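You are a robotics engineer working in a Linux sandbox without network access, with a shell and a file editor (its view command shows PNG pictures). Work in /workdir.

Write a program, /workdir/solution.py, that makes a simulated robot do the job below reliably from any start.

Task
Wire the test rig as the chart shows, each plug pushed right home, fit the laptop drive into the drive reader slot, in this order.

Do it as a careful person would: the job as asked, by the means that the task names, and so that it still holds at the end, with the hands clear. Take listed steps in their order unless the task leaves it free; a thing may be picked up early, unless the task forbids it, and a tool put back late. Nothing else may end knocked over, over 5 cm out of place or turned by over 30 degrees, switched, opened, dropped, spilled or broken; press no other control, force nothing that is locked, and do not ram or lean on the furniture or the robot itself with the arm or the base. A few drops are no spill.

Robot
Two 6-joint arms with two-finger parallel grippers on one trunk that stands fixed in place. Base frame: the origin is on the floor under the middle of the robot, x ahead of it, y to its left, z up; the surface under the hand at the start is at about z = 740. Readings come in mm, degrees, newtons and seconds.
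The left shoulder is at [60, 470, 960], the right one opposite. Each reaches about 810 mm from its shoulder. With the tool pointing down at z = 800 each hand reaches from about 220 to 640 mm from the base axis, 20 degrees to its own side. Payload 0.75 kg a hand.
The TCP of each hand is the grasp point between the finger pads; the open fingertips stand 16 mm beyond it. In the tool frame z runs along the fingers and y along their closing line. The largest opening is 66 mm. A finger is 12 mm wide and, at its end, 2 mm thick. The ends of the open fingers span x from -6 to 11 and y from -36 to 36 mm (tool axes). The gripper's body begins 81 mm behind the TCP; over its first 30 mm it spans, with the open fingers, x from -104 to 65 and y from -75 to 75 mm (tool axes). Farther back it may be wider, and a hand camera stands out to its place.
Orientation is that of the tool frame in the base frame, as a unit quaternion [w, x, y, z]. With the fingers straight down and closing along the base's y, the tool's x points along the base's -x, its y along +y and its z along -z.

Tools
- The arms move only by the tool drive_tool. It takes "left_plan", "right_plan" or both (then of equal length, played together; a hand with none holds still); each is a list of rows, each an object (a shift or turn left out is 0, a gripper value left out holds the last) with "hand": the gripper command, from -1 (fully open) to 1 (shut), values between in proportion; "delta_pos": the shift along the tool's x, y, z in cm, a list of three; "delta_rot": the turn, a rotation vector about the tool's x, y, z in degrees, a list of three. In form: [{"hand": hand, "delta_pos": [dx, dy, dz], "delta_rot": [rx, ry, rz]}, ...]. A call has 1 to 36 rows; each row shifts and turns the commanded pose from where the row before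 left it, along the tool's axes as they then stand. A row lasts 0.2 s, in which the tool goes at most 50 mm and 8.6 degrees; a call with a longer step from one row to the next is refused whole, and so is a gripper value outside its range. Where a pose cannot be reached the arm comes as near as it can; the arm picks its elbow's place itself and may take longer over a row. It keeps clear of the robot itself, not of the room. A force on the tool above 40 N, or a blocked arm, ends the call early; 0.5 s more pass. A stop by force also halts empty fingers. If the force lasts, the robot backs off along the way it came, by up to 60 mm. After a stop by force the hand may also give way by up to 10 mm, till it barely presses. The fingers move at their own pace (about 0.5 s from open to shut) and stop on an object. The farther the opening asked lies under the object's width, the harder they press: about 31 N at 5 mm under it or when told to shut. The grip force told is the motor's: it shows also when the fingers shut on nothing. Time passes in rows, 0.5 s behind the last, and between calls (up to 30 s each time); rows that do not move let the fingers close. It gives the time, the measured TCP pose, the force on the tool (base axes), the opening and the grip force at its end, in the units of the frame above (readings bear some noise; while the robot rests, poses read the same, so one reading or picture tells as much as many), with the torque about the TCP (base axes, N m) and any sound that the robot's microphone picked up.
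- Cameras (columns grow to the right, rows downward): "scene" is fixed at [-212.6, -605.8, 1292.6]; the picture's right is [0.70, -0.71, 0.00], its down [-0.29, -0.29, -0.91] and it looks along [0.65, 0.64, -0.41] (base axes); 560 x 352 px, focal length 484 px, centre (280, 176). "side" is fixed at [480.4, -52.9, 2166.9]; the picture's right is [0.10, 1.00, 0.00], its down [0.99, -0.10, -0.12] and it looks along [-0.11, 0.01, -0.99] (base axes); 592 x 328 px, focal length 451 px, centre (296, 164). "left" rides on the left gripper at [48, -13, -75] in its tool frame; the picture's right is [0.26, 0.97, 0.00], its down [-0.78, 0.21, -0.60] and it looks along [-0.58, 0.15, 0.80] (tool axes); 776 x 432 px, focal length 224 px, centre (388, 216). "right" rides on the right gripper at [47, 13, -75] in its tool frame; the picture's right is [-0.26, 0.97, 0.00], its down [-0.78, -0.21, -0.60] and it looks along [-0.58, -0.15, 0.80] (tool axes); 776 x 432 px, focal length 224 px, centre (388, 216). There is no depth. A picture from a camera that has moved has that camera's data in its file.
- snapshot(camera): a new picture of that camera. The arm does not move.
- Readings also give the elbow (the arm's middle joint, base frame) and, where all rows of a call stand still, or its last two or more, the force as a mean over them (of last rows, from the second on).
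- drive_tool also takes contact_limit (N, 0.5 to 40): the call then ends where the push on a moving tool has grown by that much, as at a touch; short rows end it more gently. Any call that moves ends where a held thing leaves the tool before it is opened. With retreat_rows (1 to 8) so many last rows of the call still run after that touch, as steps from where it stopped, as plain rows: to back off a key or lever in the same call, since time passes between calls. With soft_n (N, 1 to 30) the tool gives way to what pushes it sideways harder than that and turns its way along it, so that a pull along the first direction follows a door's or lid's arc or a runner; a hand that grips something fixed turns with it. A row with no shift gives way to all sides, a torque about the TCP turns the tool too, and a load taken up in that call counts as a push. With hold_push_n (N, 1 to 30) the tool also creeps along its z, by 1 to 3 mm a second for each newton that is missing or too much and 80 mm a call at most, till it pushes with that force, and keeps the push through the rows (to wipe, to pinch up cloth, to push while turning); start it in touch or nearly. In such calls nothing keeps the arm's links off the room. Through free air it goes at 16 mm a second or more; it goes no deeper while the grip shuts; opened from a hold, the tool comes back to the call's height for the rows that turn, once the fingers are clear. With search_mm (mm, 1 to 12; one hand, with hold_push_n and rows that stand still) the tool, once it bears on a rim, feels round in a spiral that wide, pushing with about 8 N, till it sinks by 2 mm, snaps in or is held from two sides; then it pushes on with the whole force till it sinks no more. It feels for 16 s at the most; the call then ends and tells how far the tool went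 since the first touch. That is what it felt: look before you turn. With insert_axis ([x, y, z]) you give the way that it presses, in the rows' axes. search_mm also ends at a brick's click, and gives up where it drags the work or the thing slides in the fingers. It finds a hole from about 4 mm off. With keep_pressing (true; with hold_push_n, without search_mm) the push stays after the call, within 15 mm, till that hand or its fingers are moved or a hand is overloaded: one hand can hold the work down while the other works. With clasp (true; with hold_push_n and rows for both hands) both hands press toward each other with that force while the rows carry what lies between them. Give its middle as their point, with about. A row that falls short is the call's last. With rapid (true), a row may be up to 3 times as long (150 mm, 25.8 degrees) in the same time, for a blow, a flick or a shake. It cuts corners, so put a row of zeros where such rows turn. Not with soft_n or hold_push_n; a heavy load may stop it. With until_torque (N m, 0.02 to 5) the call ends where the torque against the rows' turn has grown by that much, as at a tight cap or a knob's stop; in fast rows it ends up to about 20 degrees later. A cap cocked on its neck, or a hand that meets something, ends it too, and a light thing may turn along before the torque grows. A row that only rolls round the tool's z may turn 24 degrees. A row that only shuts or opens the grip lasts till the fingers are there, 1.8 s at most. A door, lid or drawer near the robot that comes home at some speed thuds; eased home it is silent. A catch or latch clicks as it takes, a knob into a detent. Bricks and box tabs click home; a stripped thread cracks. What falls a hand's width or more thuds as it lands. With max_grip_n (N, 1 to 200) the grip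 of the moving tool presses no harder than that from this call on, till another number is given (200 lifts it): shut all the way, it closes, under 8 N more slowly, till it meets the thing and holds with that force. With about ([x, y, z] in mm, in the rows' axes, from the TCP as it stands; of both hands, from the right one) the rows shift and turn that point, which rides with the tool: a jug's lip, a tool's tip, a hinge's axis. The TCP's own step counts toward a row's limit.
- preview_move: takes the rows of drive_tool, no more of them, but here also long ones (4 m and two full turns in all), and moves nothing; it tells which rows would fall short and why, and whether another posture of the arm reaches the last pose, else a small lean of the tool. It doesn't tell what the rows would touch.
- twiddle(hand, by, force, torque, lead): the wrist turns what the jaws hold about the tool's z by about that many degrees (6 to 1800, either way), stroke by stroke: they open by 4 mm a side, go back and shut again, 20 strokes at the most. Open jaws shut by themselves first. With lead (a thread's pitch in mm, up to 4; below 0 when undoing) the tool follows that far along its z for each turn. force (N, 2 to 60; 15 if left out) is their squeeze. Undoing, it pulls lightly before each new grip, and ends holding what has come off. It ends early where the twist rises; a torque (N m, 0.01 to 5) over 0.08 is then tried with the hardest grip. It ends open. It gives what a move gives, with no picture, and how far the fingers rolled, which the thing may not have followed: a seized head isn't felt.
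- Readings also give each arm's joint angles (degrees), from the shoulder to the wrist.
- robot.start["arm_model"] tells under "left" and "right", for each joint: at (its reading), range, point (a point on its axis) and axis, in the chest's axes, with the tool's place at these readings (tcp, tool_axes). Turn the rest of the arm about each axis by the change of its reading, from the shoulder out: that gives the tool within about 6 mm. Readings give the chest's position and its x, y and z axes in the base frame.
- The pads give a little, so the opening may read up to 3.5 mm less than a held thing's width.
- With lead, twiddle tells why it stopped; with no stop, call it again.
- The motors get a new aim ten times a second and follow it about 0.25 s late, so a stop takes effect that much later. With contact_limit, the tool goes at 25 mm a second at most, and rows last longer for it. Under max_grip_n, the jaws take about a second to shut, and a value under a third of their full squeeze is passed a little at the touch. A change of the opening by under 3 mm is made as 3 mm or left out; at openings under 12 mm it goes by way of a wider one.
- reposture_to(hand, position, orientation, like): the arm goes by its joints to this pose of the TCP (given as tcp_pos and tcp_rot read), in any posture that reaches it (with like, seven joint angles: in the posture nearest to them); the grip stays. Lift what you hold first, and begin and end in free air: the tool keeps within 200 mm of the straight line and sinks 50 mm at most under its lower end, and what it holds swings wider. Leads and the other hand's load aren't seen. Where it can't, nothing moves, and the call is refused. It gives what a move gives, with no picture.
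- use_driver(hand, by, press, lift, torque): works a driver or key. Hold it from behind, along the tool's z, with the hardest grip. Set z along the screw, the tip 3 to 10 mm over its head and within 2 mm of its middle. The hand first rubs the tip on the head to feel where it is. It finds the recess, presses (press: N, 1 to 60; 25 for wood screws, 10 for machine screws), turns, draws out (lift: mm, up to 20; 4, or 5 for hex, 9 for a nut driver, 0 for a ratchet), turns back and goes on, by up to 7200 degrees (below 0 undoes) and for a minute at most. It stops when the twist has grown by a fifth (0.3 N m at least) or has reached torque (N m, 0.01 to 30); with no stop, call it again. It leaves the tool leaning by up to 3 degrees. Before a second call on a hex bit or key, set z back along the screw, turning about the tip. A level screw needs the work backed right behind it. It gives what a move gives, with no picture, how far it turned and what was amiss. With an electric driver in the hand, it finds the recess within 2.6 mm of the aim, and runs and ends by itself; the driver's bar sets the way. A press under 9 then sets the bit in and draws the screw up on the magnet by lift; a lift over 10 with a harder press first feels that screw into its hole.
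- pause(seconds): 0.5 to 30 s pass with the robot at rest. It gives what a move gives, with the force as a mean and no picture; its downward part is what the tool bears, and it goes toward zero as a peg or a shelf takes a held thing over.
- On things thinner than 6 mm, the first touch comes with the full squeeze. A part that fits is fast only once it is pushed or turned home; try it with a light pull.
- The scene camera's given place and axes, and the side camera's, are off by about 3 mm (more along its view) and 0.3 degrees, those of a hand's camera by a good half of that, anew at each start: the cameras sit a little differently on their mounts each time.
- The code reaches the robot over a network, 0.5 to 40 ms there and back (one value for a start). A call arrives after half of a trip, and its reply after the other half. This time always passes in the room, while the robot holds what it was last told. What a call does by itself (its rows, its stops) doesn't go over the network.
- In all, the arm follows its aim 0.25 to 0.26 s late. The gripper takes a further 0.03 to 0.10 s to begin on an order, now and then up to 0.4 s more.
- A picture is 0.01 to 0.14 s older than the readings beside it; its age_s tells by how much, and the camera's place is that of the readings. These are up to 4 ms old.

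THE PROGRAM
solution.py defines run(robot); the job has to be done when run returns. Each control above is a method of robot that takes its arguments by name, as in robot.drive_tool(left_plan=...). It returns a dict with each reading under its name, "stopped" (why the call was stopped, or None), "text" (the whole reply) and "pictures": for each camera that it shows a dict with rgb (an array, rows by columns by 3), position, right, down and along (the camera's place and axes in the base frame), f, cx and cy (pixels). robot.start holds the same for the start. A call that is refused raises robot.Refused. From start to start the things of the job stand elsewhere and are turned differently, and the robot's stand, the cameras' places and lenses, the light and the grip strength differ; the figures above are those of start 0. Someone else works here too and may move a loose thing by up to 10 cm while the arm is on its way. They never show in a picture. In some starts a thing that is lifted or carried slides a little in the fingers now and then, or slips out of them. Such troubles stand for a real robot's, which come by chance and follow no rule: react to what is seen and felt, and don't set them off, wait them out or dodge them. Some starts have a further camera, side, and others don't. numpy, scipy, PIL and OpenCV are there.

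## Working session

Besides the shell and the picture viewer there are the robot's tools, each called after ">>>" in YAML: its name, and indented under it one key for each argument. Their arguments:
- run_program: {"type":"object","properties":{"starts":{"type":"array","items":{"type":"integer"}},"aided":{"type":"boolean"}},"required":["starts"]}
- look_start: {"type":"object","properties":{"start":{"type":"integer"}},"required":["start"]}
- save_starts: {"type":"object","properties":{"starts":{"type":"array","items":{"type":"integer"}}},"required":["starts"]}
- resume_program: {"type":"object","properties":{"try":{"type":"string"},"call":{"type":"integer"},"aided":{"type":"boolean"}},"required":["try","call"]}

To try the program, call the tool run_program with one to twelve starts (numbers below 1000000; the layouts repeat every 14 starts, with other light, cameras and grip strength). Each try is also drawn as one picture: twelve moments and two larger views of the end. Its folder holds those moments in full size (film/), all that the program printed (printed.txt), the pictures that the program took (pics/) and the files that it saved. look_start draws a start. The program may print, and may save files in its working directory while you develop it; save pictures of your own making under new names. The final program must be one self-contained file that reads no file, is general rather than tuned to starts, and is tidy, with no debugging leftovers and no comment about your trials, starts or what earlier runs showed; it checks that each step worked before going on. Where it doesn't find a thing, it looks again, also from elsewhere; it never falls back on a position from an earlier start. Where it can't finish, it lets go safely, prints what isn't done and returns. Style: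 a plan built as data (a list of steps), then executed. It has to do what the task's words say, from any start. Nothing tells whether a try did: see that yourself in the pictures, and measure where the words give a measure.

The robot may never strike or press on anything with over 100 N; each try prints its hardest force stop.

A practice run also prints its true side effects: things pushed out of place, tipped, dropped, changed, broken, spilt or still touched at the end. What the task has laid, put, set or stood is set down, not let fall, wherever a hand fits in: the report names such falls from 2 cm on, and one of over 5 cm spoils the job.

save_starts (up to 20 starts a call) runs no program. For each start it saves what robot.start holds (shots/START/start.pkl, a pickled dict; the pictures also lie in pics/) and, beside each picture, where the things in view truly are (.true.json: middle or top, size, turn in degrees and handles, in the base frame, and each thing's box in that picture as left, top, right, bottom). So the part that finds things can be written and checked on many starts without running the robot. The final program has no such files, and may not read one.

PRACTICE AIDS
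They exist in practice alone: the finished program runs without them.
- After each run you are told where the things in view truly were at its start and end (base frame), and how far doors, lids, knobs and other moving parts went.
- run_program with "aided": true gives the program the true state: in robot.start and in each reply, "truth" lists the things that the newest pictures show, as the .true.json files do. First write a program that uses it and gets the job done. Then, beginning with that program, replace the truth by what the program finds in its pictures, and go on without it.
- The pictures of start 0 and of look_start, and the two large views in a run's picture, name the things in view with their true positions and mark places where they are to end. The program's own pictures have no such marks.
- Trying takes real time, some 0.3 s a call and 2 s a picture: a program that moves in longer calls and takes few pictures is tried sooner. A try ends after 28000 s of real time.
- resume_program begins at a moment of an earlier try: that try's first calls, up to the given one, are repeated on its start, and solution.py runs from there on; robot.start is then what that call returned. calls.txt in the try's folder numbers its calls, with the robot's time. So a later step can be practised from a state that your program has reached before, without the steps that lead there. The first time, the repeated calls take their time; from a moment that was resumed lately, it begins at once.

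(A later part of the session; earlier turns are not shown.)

```bash
cd /workdir && cat src/f_job.py
```

```text
# ------------------------------------------------------------------------------------------------ the job

CHART = {"black": [("monitor", "VIDEO"), ("test computer", "VIDEO")],
         "red": [("power unit", "19 V"), ("test computer", "DC IN")],
         "blue": [("test computer", "USB 3"), ("drive reader", "DATA")],
         "green": [("test computer", "LAN"), ("router", "LAN")]}
COLOUR = {name: colour for colour, names in CHART.items() for name in names}
HAND_BODY = np.array([point for xs, ys, zs in (((-15, 20), range(-75, 76, 10), (-81, -100)),
                                               ((35, 65), (-35, 0, 35), (-68, -110)),
                                               ((-104, -70), (-20, 20), (-106,)))
                      for point in itertools.product(xs, ys, zs)], float)
CARRY_Z = 65.0
OFFSETS = [(0, 0), (0, 0), (0, -1), (1, 0), (-1, 0), (0, 1), (0, 0)]
PUSHES = [(6, 0, 0), (10, 0, 0), (14, 0, 0), (18, 0, 0), (22, 0, 0), (22, 3, 0), (22, -3, 0), (22, 0, 3), (22, 0, -3),
          (25, 0, 0), (25, 3, 0), (25, -3, 0), (25, 0, 3), (25, 0, -3), (30, 0, 0)]

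Grasp = namedtuple("Grasp", "arm hold")
Step = namedtuple("Step", "aim action tries vital", defaults=[True])


def level(pose, z):
    """The pose laid level at this height."""
    return Pose(turn(EZ * heading(pose.R[:, 0])), [*pose.p[:2], z])


def socket_pose(name):
    return Pose(p=[0, SOCKETS[name].y, SOCKET_Z])


def plug_hold(plug, lean, depth):
    """The tool's pose in a plug's frame: the fingertips so far behind its front, and just off the bench."""
    axes = hand_axes(lean)
    middle, heel = axes @ [np.mean(TIP_X), 0, TIP_Z], axes @ [TIP_X[1], 0, TIP_Z]
    return Pose(axes, [-depth - middle[0], 0, 1.2 - plug.height / 2 - heel[2]])


def overview(y):
    return Pose(hand_axes(15), [-140, y, 190])


class Job:
    """The robot at the rig, with what it knows of the plugs and the drive."""

    def __init__(self, robot):
        self.robot, self.fronts, self.attempt = robot, Fronts(), 0
        self.left, self.right = Arm(robot, "left"), Arm(robot, "right")
        self.at_work = set()
        self.lying = {}
        self.wired = set()
        self.drive = None
        self.holding = None

    # ------------------------------------------------------------------------------------------ getting about

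    def move(self, arm, *targets, **options):
        arm.go(*targets, **options)
        if arm.stopped:
            raise Trouble(arm.stopped)

    def look(self, arm, tag=""):
        arm.robot.tag = tag  # dbg
        return arm.look(self.fronts)

    def rise(self, arm, height):
        """The way up from where the tool is, a little away from the fronts."""
        tool = arm.tool
        return [tool.moved([-8, 0, height - tool.p[2]])] if tool.p[2] < height - 5 else []

    def travel(self, arm, target, **options):
        """Take an empty hand to a pose, over the top of everything, after the other has made room."""
        for other in self.at_work - {arm}:
            self.park(other)
        self.at_work.add(arm)
        height = 135.0 if min(arm.tool.p[1], target.p[1]) < -90 else 85.0
        over = [target.moved(EZ * (height - target.p[2]))] if target.p[2] < height - 5 else []
        self.move(arm, *self.rise(arm, height), *over, target, **options)

    def park(self, arm):
        self.move(arm, *self.rise(arm, 140), Pose(hand_axes(35), [-130, arm.middle + arm.sign * 330, 230]))
        self.at_work.discard(arm)

    def nearest_arm(self, y):
        return self.left if y > self.left.middle else self.right

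    def clearance(self, tool, opening):
        """How far the hand stays from the devices, the wired plugs and the drive."""
        fingers = np.linspace(FINGER[0][:2], [FINGER[0][3], FINGER[0][4]], 12).reshape(-1, 3)
        fingers = np.vstack([fingers, *FINGER[1:]]) + EY * opening / 2
        points = tool(np.vstack([fingers, fingers * [1, -1, 1], HAND_BODY]))
        boxes = [(Pose(), (0, device.right, 0), (90, device.left, device.top)) for device in DEVICES.values()]
        boxes += [(Pose(), (42, DEVICES["monitor"].right - 5, 0), (90, DEVICES["monitor"].left + 5, 150))]
        boxes += [(socket_pose(name), (-42, -PLUGS[COLOUR[name]].width / 2, -SOCKET_Z), (0, PLUGS[COLOUR[name]].width / 2, 6))
                  for name in self.wired]
        if self.drive:
            boxes += [(self.drive, -DRIVE_SIZE / 2 - 8, DRIVE_SIZE / 2 + 5), (self.drive, (-27, -48, -55), (27, 48, -26))]
        return min(np.maximum(low - frame.inv(points), frame.inv(points) - high).max(1).min() for frame, low, high in boxes)

    # ------------------------------------------------------------------------------------------------ looking

    def calibrate(self):
        """Let each arm measure its camera against its fingers, and itself against the fronts."""
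        for arm in (self.left, self.right):
            self.move(arm, Pose(hand_axes(72), [-110, arm.middle + arm.sign * 230, 330]), opening=66)
        for arm in (self.right, self.left):
            for lean in (64, 80, 56):
                if arm.find_fingers():
                    break
                self.move(arm, Pose(hand_axes(lean), arm.tool.p))
            for lean, y, z in ((50, 230, 130), (40, 160, 150), (50, 290, 150), (45, 200, 110)):
                self.travel(arm, Pose(hand_axes(lean), [-80, arm.middle + arm.sign * y, z]))
                if self.look(arm, "cal").located:
                    break
            else:
                raise Trouble("the devices' fronts were not found")
            self.travel(arm, Pose(hand_axes(35), [-80, arm.middle + arm.sign * 100, 90]))
            self.look(arm, "cal")

    def loose_plugs(self, view, colour):
        """The plugs of a lead that lie on the bench in this picture."""
        plug, sockets = PLUGS[colour], [SOCKETS[name].y for name in CHART[colour]]
        wired = [view.project(plug.middle(socket_pose(name))) for name in self.wired if COLOUR[name] == colour]
        return [sight for sight in plug.find(view) if min(sockets) - 200 < sight.pose.p[1] < max(sockets) + 260
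                and all(norm(view.project(plug.middle(sight.pose)) - pixel) > 14 for pixel in wired)]

    def survey(self):
        """Look along the bench for all the plugs and the drive."""
        sights = {colour: [] for colour in CHART}
        for y in (500, 400, 290, 170, 50, -70):
            arm = self.nearest_arm(y)
            self.travel(arm, overview(y), opening=66)
            view = self.look(arm, "survey")
            for colour, seen in sights.items():
                seen += [(sight.quality - abs(sight.pose.p[1] - y) / 1000, sight.pose) for sight in self.loose_plugs(view, colour)]
        for colour, seen in sights.items():
            plug, best = PLUGS[colour], []
            for _, pose in sorted(seen, key=lambda entry: -entry[0]):
                if len(best) < 2 and all(norm(plug.middle(pose) - plug.middle(other)) > 25 for other in best):
                    best.append(pose)
            if len(best) == 2:
                self.lying.update(zip(CHART[colour], sorted(best, key=lambda pose: -pose.p[1])))
        self.seek_drive()
        log("survey", {COLOUR[n] + str(SOCKETS[n].y): r1(p.p[:2], 0) + [round(heading(p.R[:, 0]))] for n, p in self.lying.items()}, r1(self.drive.p), round(heading(self.drive.R[:, 0])))  # dbg

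    def seek_plug(self, name):
        """Find the plug for this socket: first where it last lay, then all along the bench."""
        plug, socket = PLUGS[COLOUR[name]], socket_pose(name)
        last = self.lying.get(name, socket.moved([-50, 0, 0]))
        for aside in (0, 60, -60, 140, -140, 230, -230):
            y = float(np.clip(last.p[1] + aside, -150, 560))
            arm = self.nearest_arm(socket.p[1])
            arm = arm if arm.reaches(overview(y)) else self.nearest_arm(y)
            self.travel(arm, overview(y), opening=66)
            sights = self.loose_plugs(self.look(arm, COLOUR[name] + " seek"), COLOUR[name])
            other = [self.lying[twin] for twin in CHART[COLOUR[name]] if twin != name and twin in self.lying]
            if other and aside in (0, 60, -60):
                sights = [sight for sight in sights if norm(sight.pose.p - other[0].p) > 20]
            if sights:
                best = max(sights, key=lambda sight: sight.quality - norm(sight.pose.p - last.p) / 400)
                self.lying[name] = level(best.pose, plug.height / 2)
                return
        raise Trouble("its plug was not found")

    def seek_drive(self):
        """Find the drive, standing in its holder."""
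        for x, y, yaw in ((-150, -160, -15), (-160, -100, -35), (-140, -240, 0), (-120, -40, -50), (-190, -200, -10)):
            self.travel(self.right, Pose(hand_axes(15, yaw), [x, y, 200]), opening=66)
            sight = find_drive(self.look(self.right, "drive seek"), STANDING_Z, np.arange(-210, 40, 3.0),
                               np.arange(-340, -50, 3.0), range(-110, 61, 10))
            if sight:
                self.drive = level(sight.pose, STANDING_Z)
                return
        raise Trouble("the drive was not found")

    # ------------------------------------------------------------------------------------------------- wiring

    def wiring_order(self):
        """The order of the sockets in which the fewest loose plugs come to lie under a cable that is wired."""
        names = list(COLOUR)
        covers = np.zeros((len(names), len(names)))
        for (i, first), (j, later) in itertools.permutations(enumerate(names), 2):
            if later in self.lying:
                x, y, _ = PLUGS[COLOUR[later]].middle(self.lying[later])
                covers[i, j] = np.exp(-((y - SOCKETS[first].y) / 30) ** 2) * np.interp(x, [-140, -75, -50], [0.7, 1, 5])
        orders = np.array(list(itertools.permutations(range(len(names)))))
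        ranks = np.argsort(orders, 1)
        sides = np.array([self.nearest_arm(SOCKETS[name].y).sign for name in names])[orders]
        cost = ((ranks[:, :, None] < ranks[:, None, :]) * covers).sum((1, 2)) + 0.02 * (np.diff(sides) != 0).sum(1)
        log("order cost", cost.min())  # dbg
        return [names[k] for k in orders[np.argmin(cost)]]

    def choose_grasp(self, plug, lying, goal):
        """The arm and hold that reach both places with the most room, or None."""
        options = []
        usual = (13, 18, 10, 22)[self.attempt % 4]
        for arm, lean, depth in itertools.product((self.left, self.right), (25, 15, 35, 6), (13, 18, 10, 22)):
            hold = plug_hold(plug, lean, depth)
            room = min(self.clearance(lying @ hold, plug.width + 9), self.clearance(goal @ hold, plug.width + 9))
            cost = abs(lean - 24) / 10 + (depth != usual) + 1.5 * max(3 - room, 0) - arm.sign * (goal.p[1] - arm.middle) / 1000
            options.append((cost, Grasp(arm, hold)))
        for cost, (arm, hold) in sorted(options, key=lambda option: option[0]):
            if all(arm.reaches((place @ hold).moved(EZ * up)) for place in (lying, goal) for up in (0, 50)):
                log(" grasp", arm.side, "cost %.1f" % cost, r1(hold.p), round(np.degrees(np.arcsin(hold.R[0, 2]))))  # dbg
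                return Grasp(arm, hold)
        return None

    def pick_plug(self, name, arm, hold):
        """Grip the plug. The fingers come down shut and then spread, to push cables aside. Gives the last picture."""
        plug, lying = PLUGS[COLOUR[name]], self.lying[name]
        self.travel(arm, (lying @ hold).moved([-5, 0, 50]), opening=plug.width + 25)
        view = self.look(arm, COLOUR[name] + " above")
        sight = max((plug.measure(view, lying, (3, 3, up, 3, 4 * up, 4)) for up in (0.5, 2.0)), key=lambda sight: round(sight.quality, 1))
        log(" above", r1((lying.inv @ sight.pose).minus(Pose())), "%.2f" % sight.quality)  # dbg
        if sight.quality < 0.6:
            raise Trouble("its plug is not where it was")
        self.lying[name] = lying = level(sight.pose, lying.p[2])
        arm.open_to(0)
        self.move(arm, (lying @ hold).moved(EZ * (sight.pose.p[2] - lying.p[2] + plug.height + 2.5)), pace=10)
        arm.open_to(plug.width + 13)
        sight = plug.measure(self.look(arm, COLOUR[name] + " near"), sight.pose, (2, 2, 0.5, 3, 2, 4))
        log(" near", r1((lying.inv @ sight.pose).minus(Pose())), "%.2f" % sight.quality)  # dbg
        if sight.quality < 0.5:
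            raise Trouble("its plug has moved")
        self.lying[name] = lying = level(sight.pose, lying.p[2])
        target = lying @ hold
        self.move(arm, target.moved(EZ * 3), pace=5)
        if arm.tool.p[2] > target.p[2] + 8:
            raise Trouble("the fingers did not get down beside its plug")
        arm.settle(target.p, care=(0.4, 0.6, 1), within=0.7, tries=3)
        log(" down", r1(arm.tool.minus(target)), end="")  # dbg
        arm.open_to(0)
        log(" grip", arm.opening, end="")  # dbg
        if not -2.2 < arm.opening - plug.width < 0.6:
            raise Trouble("the fingers did not close on its plug alone")
        along, _, up = (hold @ arm.tool.inv @ sight.pose).p
        self.holding = Held(arm, plug, hold, hold.inv @ Pose(p=[along, 0, up]), arm.opening)
        view = self.look(arm, COLOUR[name] + " gripped")
        self.check_hold(view)
        log()  # dbg
        return view

    def draw_out(self, view):
        """If a cable lies across the gripped plug, slide the plug from under it, so that it is not lifted along."""
        held = self.holding
        plug, now = held.thing, held.arm.tool @ held.pose
        others = np.max([other.mask(view) for other in PLUGS.values() if other is not plug], 0) * view.free

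        def crossed(xs, ups):
            points = np.array(list(itertools.product(xs, (-3, 0, 3), ups))) + EZ * plug.height / 2
            return (view.sample(np.float32(others), view.project(now(points))) > 0.5).sum() > 3

        if crossed(np.arange(-plug.length - 35, -plug.length + 12), [-3]):
            distances = (40, 30, 20, 10)
        elif crossed(np.arange(-8, plug.nose, 2), range(0, 25, 3)):
            distances = (-30, -20)
        else:
            return
        for distance in distances:
            place = level(now @ Pose(p=EX * distance), now.p[2] + 3)
            tool = held.arm.tool.moved(place.p - now.p)
            if place(EX * plug.nose)[0] < -12 and self.clearance(tool, plug.width) > 3 and held.arm.reaches(tool):
                log(" draw out", distance)  # dbg
                return self.carry(tool @ held.pose, pace=8)

    def carry(self, *places, **options):
        """Take the held thing through these poses of its own."""
        held = self.holding
        held.arm.go(*(place @ held.pose.inv for place in places), **options)
        self.check_grip()
        if held.arm.stopped:
            raise Trouble(held.arm.stopped)

    def check_grip(self):
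        if self.holding.arm.opening < self.holding.opening - 2:
            self.holding = None
            raise Trouble("it slipped out of the fingers")

    def check_hold(self, view):
        """Measure how the plug sits in the fingers. Tells whether that is as it was thought to."""
        self.check_grip()
        held = self.holding
        plug, expected = held.thing, held.arm.tool @ held.pose
        spread, pivot = (3, 0.4, 2, 0.7, 8, 0.7), Pose(p=expected.inv(held.arm.tool(EZ * 10)))
        sight = plug.measure(view, expected, spread)
        for along, pitch in ((0, -18), (0, 18), (-6, 0), (6, 0), (0, -36), (0, 36)):
            if sight.quality < 0.62:
                guess = expected @ pivot @ Pose(turn(EY * pitch), EX * along) @ pivot.inv
                sight = max(sight, plug.measure(view, guess, spread), key=lambda sight: sight.quality)
        pose = sight.pose.moved(0.6 * unit(sight.pose.p - view.pose.p))
        change = (expected.inv @ pose).minus(Pose())
        log("  hold %.2f" % sight.quality, r1(change), "" if view.located else "NL", end="")  # dbg
        if sight.quality > 0.5:
            held.pose = held.arm.tool.inv @ pose
        if not (sight.quality > 0.5 and norm(change[:3]) < 1.5 and norm(change[3:]) < 3): log(" SLID", end="")  # dbg
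        return sight.quality > 0.5 and norm(change[:3]) < 1.5 and norm(change[3:]) < 3

    def line_up(self, aim):
        """Bring the held plug's nose to the mouth of the socket. Tells whether the plug kept its seat in the fingers."""
        held = self.holding
        arm, plug = held.arm, held.thing
        home = aim @ held.pose.inv
        if norm(turn_of((held.hold @ held.pose).R)) > 16 or self.clearance(home, plug.width) < -1 or not arm.reaches(home):
            raise Trouble("its plug has slid too far in the fingers")
        self.carry(aim.moved([-40 - plug.nose, 0, 6]), aim.moved([-24 - plug.nose, 0, 2]))
        if not self.check_hold(self.look(arm, "pre")):
            return False
        for x in (-14, -9, -5, -2, 1.5):
            nose = held.pose(EX * plug.nose)
            arm.shift(aim([x, 0, 0.1 * max(-x - 5, 0)]) - arm.tool(nose), nose, (0.3, 1, 1), free=x < 0)
            if x == -9 and not self.check_hold(self.look(arm, "close")):
                return False
            if x == -2: log("\n  at", r1(aim.p[1:] - [round(aim.p[1] / 1e9), 38]), r1(arm.tool(nose) - aim.p), r1(turn_of((arm.tool @ held.pose).R)), end="")  # dbg
        log(" >", r1(arm.tool(nose) - aim.p), end="")  # dbg
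        return True

    def push_home(self, aim):
        """Press the lined-up plug ever harder, rocking it if it binds. Tells whether it snapped home."""
        arm, plug = self.holding.arm, self.holding.thing
        nose, depths, home = self.holding.pose(EX * plug.nose), [], False
        for push in PUSHES:
            arm.press(np.array(push, float), nose)
            depths.append(arm.tool(nose)[0])
            home = "snap" in str(arm.reply.get("heard")) and depths[-1] > plug.nose - 4
            log("", push[0], r1(arm.tool(nose) - aim.p), round(norm(arm.force)), arm.reply.get("heard") or "", "STOP" if arm.stopped else "", end="")  # dbg
            on_rim = push[0] >= 14 and depths[-1] < 4 and depths[-1] - depths[0] < 0.15 * push[0] - 1.5
            if home or on_rim or arm.stopped:
                break
        log()  # dbg
        arm.press(EX * 0.1, nose)
        self.check_grip()
        if not home:
            self.carry(aim.moved([-20 - plug.nose, 0, 0]), pace=4)
        return home

    def plug_in(self, name):
        """Put the held plug into this socket and let go of it."""
        socket, offsets = socket_pose(name), list(OFFSETS)
        self.lying[name] = Pose(p=[-50, socket.p[1], self.holding.thing.height / 2])
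        for _ in range(2 * len(OFFSETS)):
            aim = socket.moved([0, *offsets[0]])
            if self.line_up(aim):
                if self.push_home(aim):
                    self.wired.add(name)
                    del self.lying[name]
                    return self.release()
                offsets = offsets[1:]
                if not offsets:
                    break
        raise Trouble("its plug would not go in")

    def release(self):
        """Open the fingers and take the hand up and back."""
        held, self.holding = self.holding, None
        held.arm.open_to(held.opening + 12)
        self.move(held.arm, held.arm.tool.moved([-8, 0, 25]), held.arm.tool.moved([-20, 0, 55]))

    def bring_over(self, place):
        """Lift the held plug clear of the cables and take it over a place, with the hand as for a level plug."""
        held = self.holding
        now, tool = held.arm.tool @ held.pose, place.moved(EZ * (CARRY_Z - place.p[2])) @ held.hold
        self.carry(now.moved([-8, 0, CARRY_Z - now.p[2]]), tool @ held.pose)

    def lay_down(self, place):
        """Set the held plug down on the bench."""
        held = self.holding
        self.bring_over(place)
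        rest = place @ held.hold @ held.pose
        lowest = rest(np.vstack([held.thing.body, held.thing.boot, held.thing.body + EX * held.thing.nose]))[:, 2].min()
        self.carry(rest.moved(EZ * (max(-lowest, 0) + 1.5)), pace=12)
        self.release()

    def take(self, name, goal):
        """Pick the plug up in a hold that also suits its goal. Tells whether there is such a hold."""
        grasp = self.choose_grasp(PLUGS[COLOUR[name]], self.lying[name], goal)
        if grasp:
            self.draw_out(self.pick_plug(name, *grasp))
        return grasp is not None

    def wire(self, name):
        """Put the chart's plug into this socket. If no arm reaches both, the plug is first laid between them."""
        socket = socket_pose(name)
        self.seek_plug(name)
        log("==", COLOUR[name], socket.p[1], r1(self.lying[name].p[:2]), round(heading(self.lying[name].R[:, 0])), "t=%d" % self.robot.t)  # dbg
        if not self.take(name, socket):
            between = Pose(p=[-90, self.left.middle, PLUGS[COLOUR[name]].height / 2])
            if not self.take(name, between):
                raise Trouble("its plug lies out of reach")
            self.lying[name] = between
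            self.lay_down(between)
            self.seek_plug(name)
            if not self.take(name, socket):
                raise Trouble("its plug lies out of reach")
        self.bring_over(socket.moved([-65, 0, 0]))
        self.plug_in(name)

    def plug_at(self, name):
        """The pose of the plug in this socket, or None if none is seen there from two sides."""
        plug, socket = PLUGS[COLOUR[name]], socket_pose(name)
        arm = self.nearest_arm(socket.p[1])
        for lean, x, aside in ((10, -45, 0), (0, -35, 25 * arm.sign), (15, -70, 50 * arm.sign)):
            self.travel(arm, Pose(hand_axes(lean), socket.p + [x, aside, 100]), opening=66)
            view = self.look(arm, "check " + COLOUR[name])
            view.free &= view.on_plane(np.moveaxis(np.indices(view.free.shape)[::-1], 0, 2), 0, 0.0)[..., 2] < 12
            sight = plug.measure(view, socket, (3, 0.7, 0.7, 1, 2, 1.5))
            log("check", COLOUR[name], socket.p[1], r1(sight.pose.minus(socket)), "%.2f" % sight.quality, view.located)  # dbg
            if sight.quality > 0.5:
                return sight.pose
        return None

    def check_wiring(self):
        """Look at every socket, and mend what has come loose, until all are home."""
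        for _ in range(4):
            poses = {name: self.plug_at(name) for name in sorted(COLOUR, key=lambda name: -SOCKETS[name].y)}
            self.wired = {name for name, pose in poses.items() if pose and pose.p[0] > -2.5}
            if len(self.wired) == len(poses):
                return
            for name in poses.keys() - self.wired:
                if poses[name]:
                    self.lying[name] = level(poses[name], SOCKET_Z)
                    self.pick_plug(name, *self.choose_grasp(PLUGS[COLOUR[name]], self.lying[name], socket_pose(name)))
                    self.plug_in(name)
                else:
                    self.wire(name)
        raise Trouble("plugs keep coming loose")

    # ---------------------------------------------------------------------------------------------- the drive

    def pick_drive(self):
        arm, hold = self.right, Pose(hand_axes(0, 90), [0, 0, 40])
        self.seek_drive()
        for place, spread in ((Pose(hand_axes(10, 45), [-45, 5, 100]), (3, 3, 0.5, 0.7, 0.7, 3)),
                              (hold.moved(EZ * 45), (1.5, 1.5, 0.4, 0.5, 0.5, 1.5))):
            self.travel(arm, self.drive @ place, opening=40)
            sight = measure_drive(self.look(arm, "drive above"), self.drive, spread, lowest=-15)
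            log(" drive", r1((self.drive.inv @ sight.pose).minus(Pose())), "%.2f" % sight.quality)  # dbg
            if sight.quality < 0.55:
                raise Trouble("the drive is not where it was")
            self.drive = level(sight.pose, STANDING_Z)
        self.move(arm, self.drive @ hold, pace=8)
        arm.settle((self.drive @ hold).p)
        arm.open_to(0)
        log(" grip", arm.opening)  # dbg
        if not -2.5 < arm.opening - DRIVE_SIZE[0] < 0.6:
            raise Trouble("the fingers did not close on the drive")
        self.holding = Held(arm, None, hold, arm.tool.inv @ self.drive, arm.opening)
        self.carry(self.drive.moved(EZ * 35), pace=6)
        self.carry(self.drive.moved(EZ * 115))
        self.drive = None

    def check_drive_hold(self):
        """Measure the drive in the fingers. Tells whether it still sits as it did."""
        held = self.holding
        view = self.look(held.arm, "drive held")
        before = held.arm.tool @ held.pose
        sight = measure_drive(view, before, (0.2, 3, 1.5, 3, 0.4, 0.3))
        log(" held", r1((before.inv @ sight.pose).minus(Pose())), "%.2f" % sight.quality)  # dbg
        if sight.quality > 0.7:
            held.pose = held.arm.tool.inv @ sight.pose
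        return norm(held.arm.tool(held.pose(DRIVE_FOOT)) - before(DRIVE_FOOT)) < 1.5

    def fit_drive(self):
        """Take the drive from its holder and push it down into the reader's slot."""
        self.pick_drive()
        held, seated = self.holding, Pose(p=SLOT - DRIVE_FOOT)
        arm, rim = held.arm, SLOT_RIM - SLOT[2]
        self.check_drive_hold()
        self.carry(seated.moved(EZ * (rim + 28)))
        for offset in 2 * np.array(OFFSETS):
            aim = seated.moved([*offset, 0])
            for _ in range(3):
                self.carry(aim.moved(EZ * (rim + 20)), aim.moved(EZ * (rim + 12)))
                if self.check_drive_hold():
                    break
            foot = held.pose(DRIVE_FOOT)
            for z in (rim + 7, rim + 3, rim - 3, rim - 10, 2):
                arm.shift(aim(DRIVE_FOOT + EZ * z) - arm.tool(foot), foot, (1, 1, 0.3), free=z > rim)
                log("", r1(arm.tool(foot) - SLOT), end="")  # dbg
                if arm.stopped or arm.tool(foot)[2] > SLOT[2] + z + 5:
                    break
            else:
                for force in (8, 16):
                    arm.press(-EZ * force, foot)
                    log("", force, r1(arm.tool(foot) - SLOT), arm.reply.get("heard") or "", end="")  # dbg
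                arm.press(-EZ * 0.1, foot)
                if arm.tool(foot)[2] < SLOT[2] + 4:
                    break
        else:
            raise Trouble("the drive would not go into the slot")
        self.holding = None
        arm.open_to(30)
        self.move(arm, arm.tool.moved(EZ * 60), pace=12)
        self.travel(arm, Pose(hand_axes(30), [-70, 0, 220]), opening=66)
        sight = find_drive(self.look(arm, "drive check"), seated.p[2], np.arange(34, 55, 2.0), np.arange(-10, 11, 2.0), [0])
        log("\n seated", sight and (r1(sight.pose.minus(seated)), sight.quality))  # dbg

    # ----------------------------------------------------------------------------------------------- the plan

    def let_go(self):
        """After trouble: set down what is held, and take the hand up."""
        try:
            if self.holding and self.holding.thing:
                now = self.holding.arm.tool @ self.holding.pose
                self.lay_down(Pose(p=[-50, now.p[1], self.holding.thing.height / 2]))
        except Trouble:
            pass
        self.holding = None
        for arm in self.at_work:
            arm.open_to(max(arm.opening + 8, 20))
            arm.go(*self.rise(arm, 100), arm.tool.moved([-10, 0, max(100 - arm.tool.p[2], 10)]))

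    def clear_hands(self):
        for arm in list(self.at_work):
            self.park(arm)


class Held:
    """What a hand holds, with its pose in the tool's frame."""

    def __init__(self, arm, thing, hold, pose, opening):
        self.arm, self.thing, self.hold, self.pose, self.opening = arm, thing, hold, pose, opening


def make_plan(job):
    """The steps of the job, in their order."""
    plan = [Step(f"the {COLOUR[name]} lead into the {name[0]}'s {name[1]} socket", partial(job.wire, name), 4, False)
            for name in job.wiring_order()]
    return plan + [Step("the check of the wiring", job.check_wiring, 5),
                   Step("the drive into the reader's slot", job.fit_drive, 4)]


def execute(job, plan):
    """Do the steps in turn, trying again after trouble. Returns those that are not done."""
    for index, step in enumerate(plan):
        for job.attempt in range(step.tries):
            try:
                step.action()
                break
            except (Trouble, job.robot.Refused) as trouble:
                print(f"Trouble with {step.aim}: {trouble}")
                job.let_go()
        else:
            if step.vital:
                return plan[index:]
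    return []


def run(robot):
    job = Job(robot)
    preparation = [Step("the arms' calibration", job.calibrate, 2), Step("the survey of the bench", job.survey, 2)]
    left = execute(job, preparation)
    left += make_plan(job) if left else execute(job, make_plan(job))
    left += execute(job, [Step("the hands' retreat", job.clear_hands, 2)])
    for step in left:
        print("Not done:", step.aim)
    log("wired", len(job.wired), "t", robot.t)  # dbg
```

```bash
cd /workdir && cat src/a_base.py src/b_rig.py
```

```text
"""Wire the test rig as its chart shows, then fit the laptop drive into the drive reader slot.

All places are in the rig's frame, in mm: x runs into the devices' fronts (which lie in x = 0), y along the
rig to the left (the drive reader's socket is at y = 0) and z up from the bench top. The hand cameras find
this frame from the lettering on the fronts, which also calibrates the arms as they work.
"""
import base64
import itertools
from collections import namedtuple
from functools import cached_property, partial

import cv2
import numpy as np
from scipy.spatial.transform import Rotation

# ----------------------------------------------------------------------------------------------- geometry

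EX, EY, EZ = np.eye(3)
DOWN = np.diag([-1.0, 1.0, -1.0])


def turn(vector):
    """Rotation matrix of a rotation vector in degrees."""
    return cv2.Rodrigues(np.radians(np.asarray(vector, float)))[0]


def turn_of(matrix):
    """Rotation vector in degrees of a rotation matrix."""
    return np.degrees(Rotation.from_matrix(matrix).as_rotvec())


def norm(vector):
    return float(np.linalg.norm(vector))


def unit(vector):
    return np.asarray(vector, float) / max(norm(vector), 1e-9)


def wrap(angle):
    return (angle + 180.0) % 360.0 - 180.0


def heading(vector):
    return float(np.degrees(np.arctan2(vector[1], vector[0])))


def hand_axes(lean, yaw=0.0):
    """Tool axes with the fingers leaning forward from straight down, then turned about the vertical."""
    return turn(EZ * yaw) @ turn(-EY * lean) @ DOWN


class Pose:
    """A rigid placement: axes R (as columns) and origin p."""

    def __init__(self, R=np.eye(3), p=(0, 0, 0)):
        self.R, self.p = np.array(R, float), np.array(p, float)

    def __matmul__(self, other):
        return Pose(self.R @ other.R, self.R @ other.p + self.p)

    def __call__(self, points):
        return np.asarray(points, float) @ self.R.T + self.p

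    @property
    def inv(self):
        return Pose(self.R.T, -self.R.T @ self.p)

    def moved(self, shift=(0, 0, 0), by=(0, 0, 0)):
        """Shifted, and turned about its own origin, along the outer frame's axes."""
        return Pose(turn(by) @ self.R, self.p + shift)

    def minus(self, other):
        """The six numbers for which other.moved() gives this pose."""
        return np.r_[self.p - other.p, turn_of(self.R @ other.R.T)]


def jacobian(function, x, step=1e-3):
    value = function(x)
    return value, np.stack([(function(x + d) - value) / step for d in np.eye(len(x)) * step], -1)


class View:
    """A picture with its camera's pose in the rig's frame."""

    def __init__(self, picture, pose):
        self.rgb = np.asarray(picture["rgb"], np.float32)
        self.grey = self.rgb @ np.float32([0.3, 0.55, 0.15])
        self.f = picture["f"]
        self.centre = np.array([picture["cx"], picture["cy"]]) - 0.5
        self.pose = pose
        self.free = np.ones(self.grey.shape, bool)
        self.located = False

    def project(self, points, pose=None):
        pose = pose or self.pose
        local = (np.asarray(points, float) - pose.p) @ pose.R
        return self.centre + self.f * local[..., :2] / np.maximum(local[..., 2:], 1e-3)

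    def rays(self, pixels):
        flat = (np.asarray(pixels, float) - self.centre) / self.f
        return np.concatenate([flat, np.ones_like(flat[..., :1])], -1) @ self.pose.R.T

    def on_plane(self, pixels, axis, level):
        rays = self.rays(pixels)
        return self.pose.p + rays * ((level - self.pose.p[axis]) / rays[..., axis])[..., None]

    def sample(self, image, pixels, outside=0):
        flat = np.clip(pixels, -9, 4000).astype(np.float32)
        if flat.ndim == 2:
            return self.sample(image, flat[None], outside)[0]
        return cv2.remap(image, flat[..., 0], flat[..., 1], cv2.INTER_LINEAR, borderValue=(outside,) * 3)

    @cached_property
    def white(self):
        """The colour of the bare bench top."""
        spots = np.array([(x, y, 0) for x in range(-190, -15, 8) for y in range(-150, 560, 8)], float)
        pixels = self.project(spots)
        colours = self.sample(self.rgb, pixels)[self.sees(pixels)]
        return np.median(colours, 0) if len(colours) > 10 else np.float32([110, 110, 110])

    def sees(self, pixels):
        return self.sample(self.free.astype(np.float32), pixels) > 0.99


def strokes(start, end, count, trim=0.1):
    """Short pieces, as pairs of points, spread along a straight edge."""
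    start, end = np.asarray(start, float), np.asarray(end, float)
    shares = np.linspace(trim, 1 - trim, count)[:, None, None] + np.array([0, 0.01])[:, None]
    return start + shares * (end - start)


Fit = namedtuple("Fit", "x cover found")


def fit_outline(view, shade, outline, spread):
    """Lay an outline on the edges of a shade image, which falls by about 1 from inside it to outside.

    outline(x) gives strokes in pixels, clockwise as seen; x is expected within spread of zero. The fit tells
    for each stroke whether it found its edge (1), missed it (0) or was hidden (nan).
    """
    x, chance = np.zeros(len(spread)), np.random.default_rng(0)
    for scatter, reach in ((1.0, 24), (0.4, 12), (0.15, 6), (0, 3), (0, 2), (0, 2)):
        pairs, J = jacobian(outline, x)
        along = pairs[:, 1] - pairs[:, 0]
        along /= np.linalg.norm(along, axis=1, keepdims=True) + 1e-9
        outward = along[:, ::-1] * [1, -1]
        J = np.einsum("ni,nia->na", outward, J[:, 0])
        steps = np.arange(-reach - 1, reach + 1.1, 0.5)
        grid = pairs[:, :1] + steps[:, None] * outward[:, None]
        profile = sum(view.sample(shade, grid + k * along[:, None]) for k in (-1, 0, 1)) / 3
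        clear = view.sees(grid)
        fall = (profile[:, :-4] - profile[:, 4:]) * (clear[:, :-4] & clear[:, 4:])
        rows, middle = np.arange(len(fall)), 2 * reach
        if scatter:
            trials = np.vstack([0 * x, chance.normal(size=(3000, len(x))) * spread * scatter])
            merit = cv2.GaussianBlur(np.minimum(np.maximum(fall, 0), 0.4), (0, 0), 0.5 + 3 * scatter, sigmaY=0.01)
            merit[:, [0, -1]] = 0
            cells = np.clip(np.round(2 * J @ trials.T).astype(int) + middle, 0, 2 * middle)
            prior = (((x + trials) / spread) ** 2).sum(1)
            x = x + trials[np.argmax(merit[rows[:, None], cells].mean(0) - 0.002 * prior)]
            continue
        peak = np.argmax(fall * np.exp(-(steps[2:-2] / (1.5 * reach)) ** 2), 1).clip(1, 2 * middle - 1)
        before, top, after = (fall[rows, peak + k] for k in (-1, 0, 1))
        miss = steps[peak + 2] + 0.5 * np.clip((before - after) / (2 * (before + after - 2 * top) - 1e-6), -1, 1)
        seen = clear[:, middle - 2:middle + 7].all(1)
        weight = seen * np.clip(top / 0.3, 0, 1) ** 2 * (top > 0.08) / 0.4 ** 2
        step = 0 * x
        for slack in (2.0, 1.0, 0.7, 0.7):
            trust = weight / (1 + ((miss - J @ step) / slack) ** 2) ** 2
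            H = (J.T * trust) @ J + np.diag(spread ** -2.0)
            step = np.linalg.solve(H, J.T @ (trust * miss) - x / spread ** 2)
        x = x + step
    return Fit(x, np.linalg.inv(H), np.where(seen, (top > 0.1) & (np.abs(miss - J @ step) < 0.9), np.nan))


# ------------------------------------------------------------------------------------------------ the rig

SOCKET_Z = 38.0
Device = namedtuple("Device", "left right top shade ink")
DEVICES = {
    "monitor": Device(558, 410, 71, 42, 185),
    "power unit": Device(391, 309, 81, 136, 36),
    "test computer": Device(289, 71, 76, 65, 165),
    "drive reader": Device(49, -49, 71, 54, 165),
    "router": Device(-71, -169, 71, 135, 36),
}
Socket = namedtuple("Socket", "y width height")
SOCKETS = {
    ("monitor", "VIDEO"): Socket(440, 15.2, 5.6),
    ("power unit", "12 V"): Socket(371, 6.5, None),
    ("power unit", "19 V"): Socket(329, 6.5, None),
    ("test computer", "VIDEO"): Socket(264, 15.2, 5.6),
    ("test computer", "DC IN"): Socket(222, 6.5, None),
    ("test computer", "USB 2"): Socket(180, 13.2, 5.6),
    ("test computer", "USB 3"): Socket(138, 13.2, 5.6),
    ("test computer", "LAN"): Socket(96, 12.9, 9.1),
    ("drive reader", "DATA"): Socket(0, 13.2, 5.6),
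    ("router", "LAN"): Socket(-96, 12.9, 9.1),
    ("router", "WAN"): Socket(-144, 12.9, 9.1),
}
LETTERING = """
@INK@
"""


class Fronts:
    """A drawing of the devices' fronts, by which a hand camera finds where it is."""

    LEFT, TOP, STEP = 570.0, 88.0, 0.5

    def __init__(self):
        ink = cv2.imdecode(np.frombuffer(base64.b64decode(LETTERING), np.uint8), cv2.IMREAD_GRAYSCALE) > 0
        y, z = np.meshgrid(self.LEFT - 0.25 * np.arange(ink.shape[1]), self.TOP - 0.25 * np.arange(ink.shape[0]))
        fine = np.full(ink.shape, 90, np.float32)
        for device in DEVICES.values():
            face = (y < device.left + 3) & (y > device.right - 3)
            fine[face] = np.where(ink[face], device.ink, device.shade)
        for socket in SOCKETS.values():
            across, up = np.abs(y - socket.y), np.abs(z - SOCKET_Z)
            beyond = (np.maximum(across - socket.width / 2, up - socket.height / 2) if socket.height
                      else np.hypot(across, up) - socket.width / 2)
            for rim, shade in ((0.6, 125), (0.0, 33)):
                fine += (shade - fine) * np.clip(0.5 - (beyond - rim) / 0.25, 0, 1).astype(np.float32)
        self.drawing = cv2.GaussianBlur(fine, (0, 0), 0.8)[::2, ::2]
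        self.grid = np.stack([0 * y, y, z], -1)[::2, ::2]
        self.patches = [self._window(s.y, SOCKET_Z, s.width + 5, (s.height or s.width) + 4) for s in SOCKETS.values()]
        words = cv2.morphologyEx(ink.astype(np.uint8), cv2.MORPH_CLOSE, np.ones((1, 25), np.uint8))
        for left, top, width, height, _ in cv2.connectedComponentsWithStats(words)[2][1:] / 4:
            headroom = 1.5 if top > 28 else 0.0
            for middle in np.linspace(left + 4.5, left + width - 4.5, max(2, int(width / 6))):
                self.patches.append(self._window(self.LEFT - middle, self.TOP - top - (height + 1.5 - headroom) / 2,
                                                 12, height + 1.5 + headroom))
        self.middles = np.array([self.grid[patch].mean((0, 1)) for patch in self.patches])
        self.sift = cv2.SIFT_create(contrastThreshold=0.02)
        self.keys = self.sift.detectAndCompute(cv2.GaussianBlur(self.drawing, (0, 0), 1.0).astype(np.uint8), None)

    def _window(self, y, z, width, height):
        rows = np.round((self.TOP - z + np.array([-height, height]) / 2) / self.STEP).astype(int)
        columns = np.round((self.LEFT - y + np.array([-width, width]) / 2) / self.STEP).astype(int)
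        return slice(rows[0], rows[1] + 1), slice(columns[0], columns[1] + 1)

    def _flatten(self, view, pose, margin):
        """The picture as it falls on the plane of the fronts, with a margin of so many cells all round."""
        corner = np.array([0, self.LEFT, self.TOP]) + (EY + EZ) * margin * self.STEP
        lens = np.array([[view.f, 0, view.centre[0]], [0, view.f, view.centre[1]], [0, 0, 1]])
        warp = lens @ pose.R.T @ np.c_[-EY * self.STEP, -EZ * self.STEP, corner - pose.p]
        size = self.drawing.shape[1] + 2 * margin, self.drawing.shape[0] + 2 * margin
        return cv2.warpPerspective(view.grey, warp, size, flags=cv2.INTER_CUBIC | cv2.WARP_INVERSE_MAP), corner

    def _match(self, view, pose, reach):
        """For each patch in sight: its place, where it shows on the plane, and how well it fits there."""
        margin = int(reach / self.STEP) + 2
        flat, _ = self._flatten(view, pose, margin)
        pixels = view.project(self.middles, pose)
        blurs = [1 / np.maximum(np.linalg.norm(view.project(self.middles + axis, pose) - pixels, axis=1), 0.05)
                 for axis in (EY, EZ)]
        usable = (blurs[0] < 2.2) & (blurs[1] < 2.6)
        for dy, dz in itertools.product((-1, 1), repeat=2):
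            usable &= view.sees(view.project(self.middles + [0, 5 * dy, 4 * dz], pose))
        found = []
        for k in np.flatnonzero(usable):
            rows, columns = self.patches[k]
            wide = self.drawing[rows.start - 8:rows.stop + 8, columns.start - 8:columns.stop + 8]
            patch = cv2.GaussianBlur(wide, (0, 0), 1.2 * blurs[0][k], sigmaY=1.2 * blurs[1][k])[8:-8, 8:-8]
            area = flat[rows.start:rows.stop + 2 * margin, columns.start:columns.stop + 2 * margin]
            score = cv2.matchTemplate(area, patch, cv2.TM_CCOEFF_NORMED)
            r, c = np.unravel_index(np.argmax(score), score.shape)
            if score[r, c] > 0.72 and 0 < r < 2 * margin and 0 < c < 2 * margin:
                offset = [(a - b) / (2 * (a + b - 2 * top) - 1e-9)
                          for a, top, b in (score[r, c - 1:c + 2], score[r - 1:r + 2, c])]
                shift = (np.array([0, c + offset[0], r + offset[1]]) - [0, margin, margin]) * self.STEP
                found.append((self.middles[k], self.middles[k] - shift, score[r, c]))
        return [np.array(column) for column in zip(*found)]

    @staticmethod
    def _consensus(places, shown, tolerance):
        """The largest set of matches that one shift, turn and stretch of the plane explains."""
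        a, b = places[:, 1] + 1j * places[:, 2], shown[:, 1] + 1j * shown[:, 2]
        i, j = np.triu_indices(len(a))
        apart = np.abs(a[i] - a[j]) > 12
        factor = np.where(apart, (b[i] - b[j]) / np.where(apart, a[i] - a[j], 1), 1)
        miss = np.abs(b[i, None] + factor[:, None] * (a - a[i, None]) - b)
        agree = (miss < tolerance + 0.015 * np.abs(a - a[i, None])) & (np.abs(factor - 1) < 0.3)[:, None]
        return agree[np.argmax(agree.sum(1))]

    @staticmethod
    def _solve(view, prior, spread, pose, places, pixels, noise):
        """The camera pose that best fits the matches and the prior, its covariance, and the matches kept."""
        x = pose.minus(prior)
        for slack in (30, 10, 5, 3, 2.5, 2.5):
            miss, J = jacobian(lambda v: (view.project(places, prior.moved(v[:3], v[3:])) - pixels) / noise[:, None], x)
            weight = 1 / (1 + (miss ** 2).sum(1) / slack ** 2) ** 2
            H = np.einsum("n,nia,nib->ab", weight, J, J) + np.diag(spread ** -2.0)
            x = x - np.linalg.solve(H, np.einsum("n,nia,ni->a", weight, J, miss) + x / spread ** 2)
        return prior.moved(x[:3], x[3:]), np.linalg.inv(H), weight > 0.2

    def locate(self, view, doubt):
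        """Correct the view's pose, which may be so many mm off. Tells whether the fronts were recognised."""
        prior = pose = view.pose
        spread = np.repeat([doubt, doubt / 3], 3).astype(float)
        for reach in (3 + 2 * doubt, 2.5, 1.5):
            found = self._match(view, pose, reach)
            if not found or len(found[0]) < 4:
                return False
            keep = self._consensus(found[0], found[1], 1.2) if reach > 3 else slice(None)
            places, shown, score = (column[keep] for column in found)
            pose, cover, kept = self._solve(view, prior, spread, pose, places, view.project(shown, pose),
                                            0.12 + 1.5 * (1 - score))
        if kept.sum() < 5 or np.ptp(places[kept, 1]) < 20 or score[kept].mean() < 0.82:
            return False
        view.pose, view.cover, view.matches, view.located = pose, cover, places[kept], True
        return True

    def search(self, view):
        """Like locate, for a view whose pose is only roughly known."""
        margin = 150
        flat, corner = self._flatten(view, view.pose, margin)
        keys, marks = self.sift.detectAndCompute(np.clip(flat, 0, 255).astype(np.uint8), None)
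        if marks is None or len(keys) < 10:
            return False
        pairs = [m for near in cv2.BFMatcher().knnMatch(self.keys[1], marks, k=2) for m in near
                 if abs(wrap(self.keys[0][m.queryIdx].angle - keys[m.trainIdx].angle)) < 20
                 and 0.7 < self.keys[0][m.queryIdx].size / keys[m.trainIdx].size < 1.4]
        pairs = sorted(pairs, key=lambda m: m.distance)[:160]
        if len(pairs) < 8:
            return False
        places = [0, self.LEFT, self.TOP] - self.STEP * np.array([(0, *self.keys[0][m.queryIdx].pt) for m in pairs])
        shown = corner - self.STEP * np.array([(0, *keys[m.trainIdx].pt) for m in pairs])
        keep = self._consensus(places, shown, 1.5)
        rough = view.pose
        prior = rough.moved((places - shown)[keep].mean(0))
        view.pose = self._solve(view, prior, np.repeat([25.0, 4.0], 3), prior, places[keep],
                                view.project(shown[keep]), np.full(keep.sum(), 0.7))[0]
        if self.locate(view, 4) and self.locate(view, 4) and len(view.matches) >= 12:
            return True
        view.pose, view.located = rough, False
        return False
```

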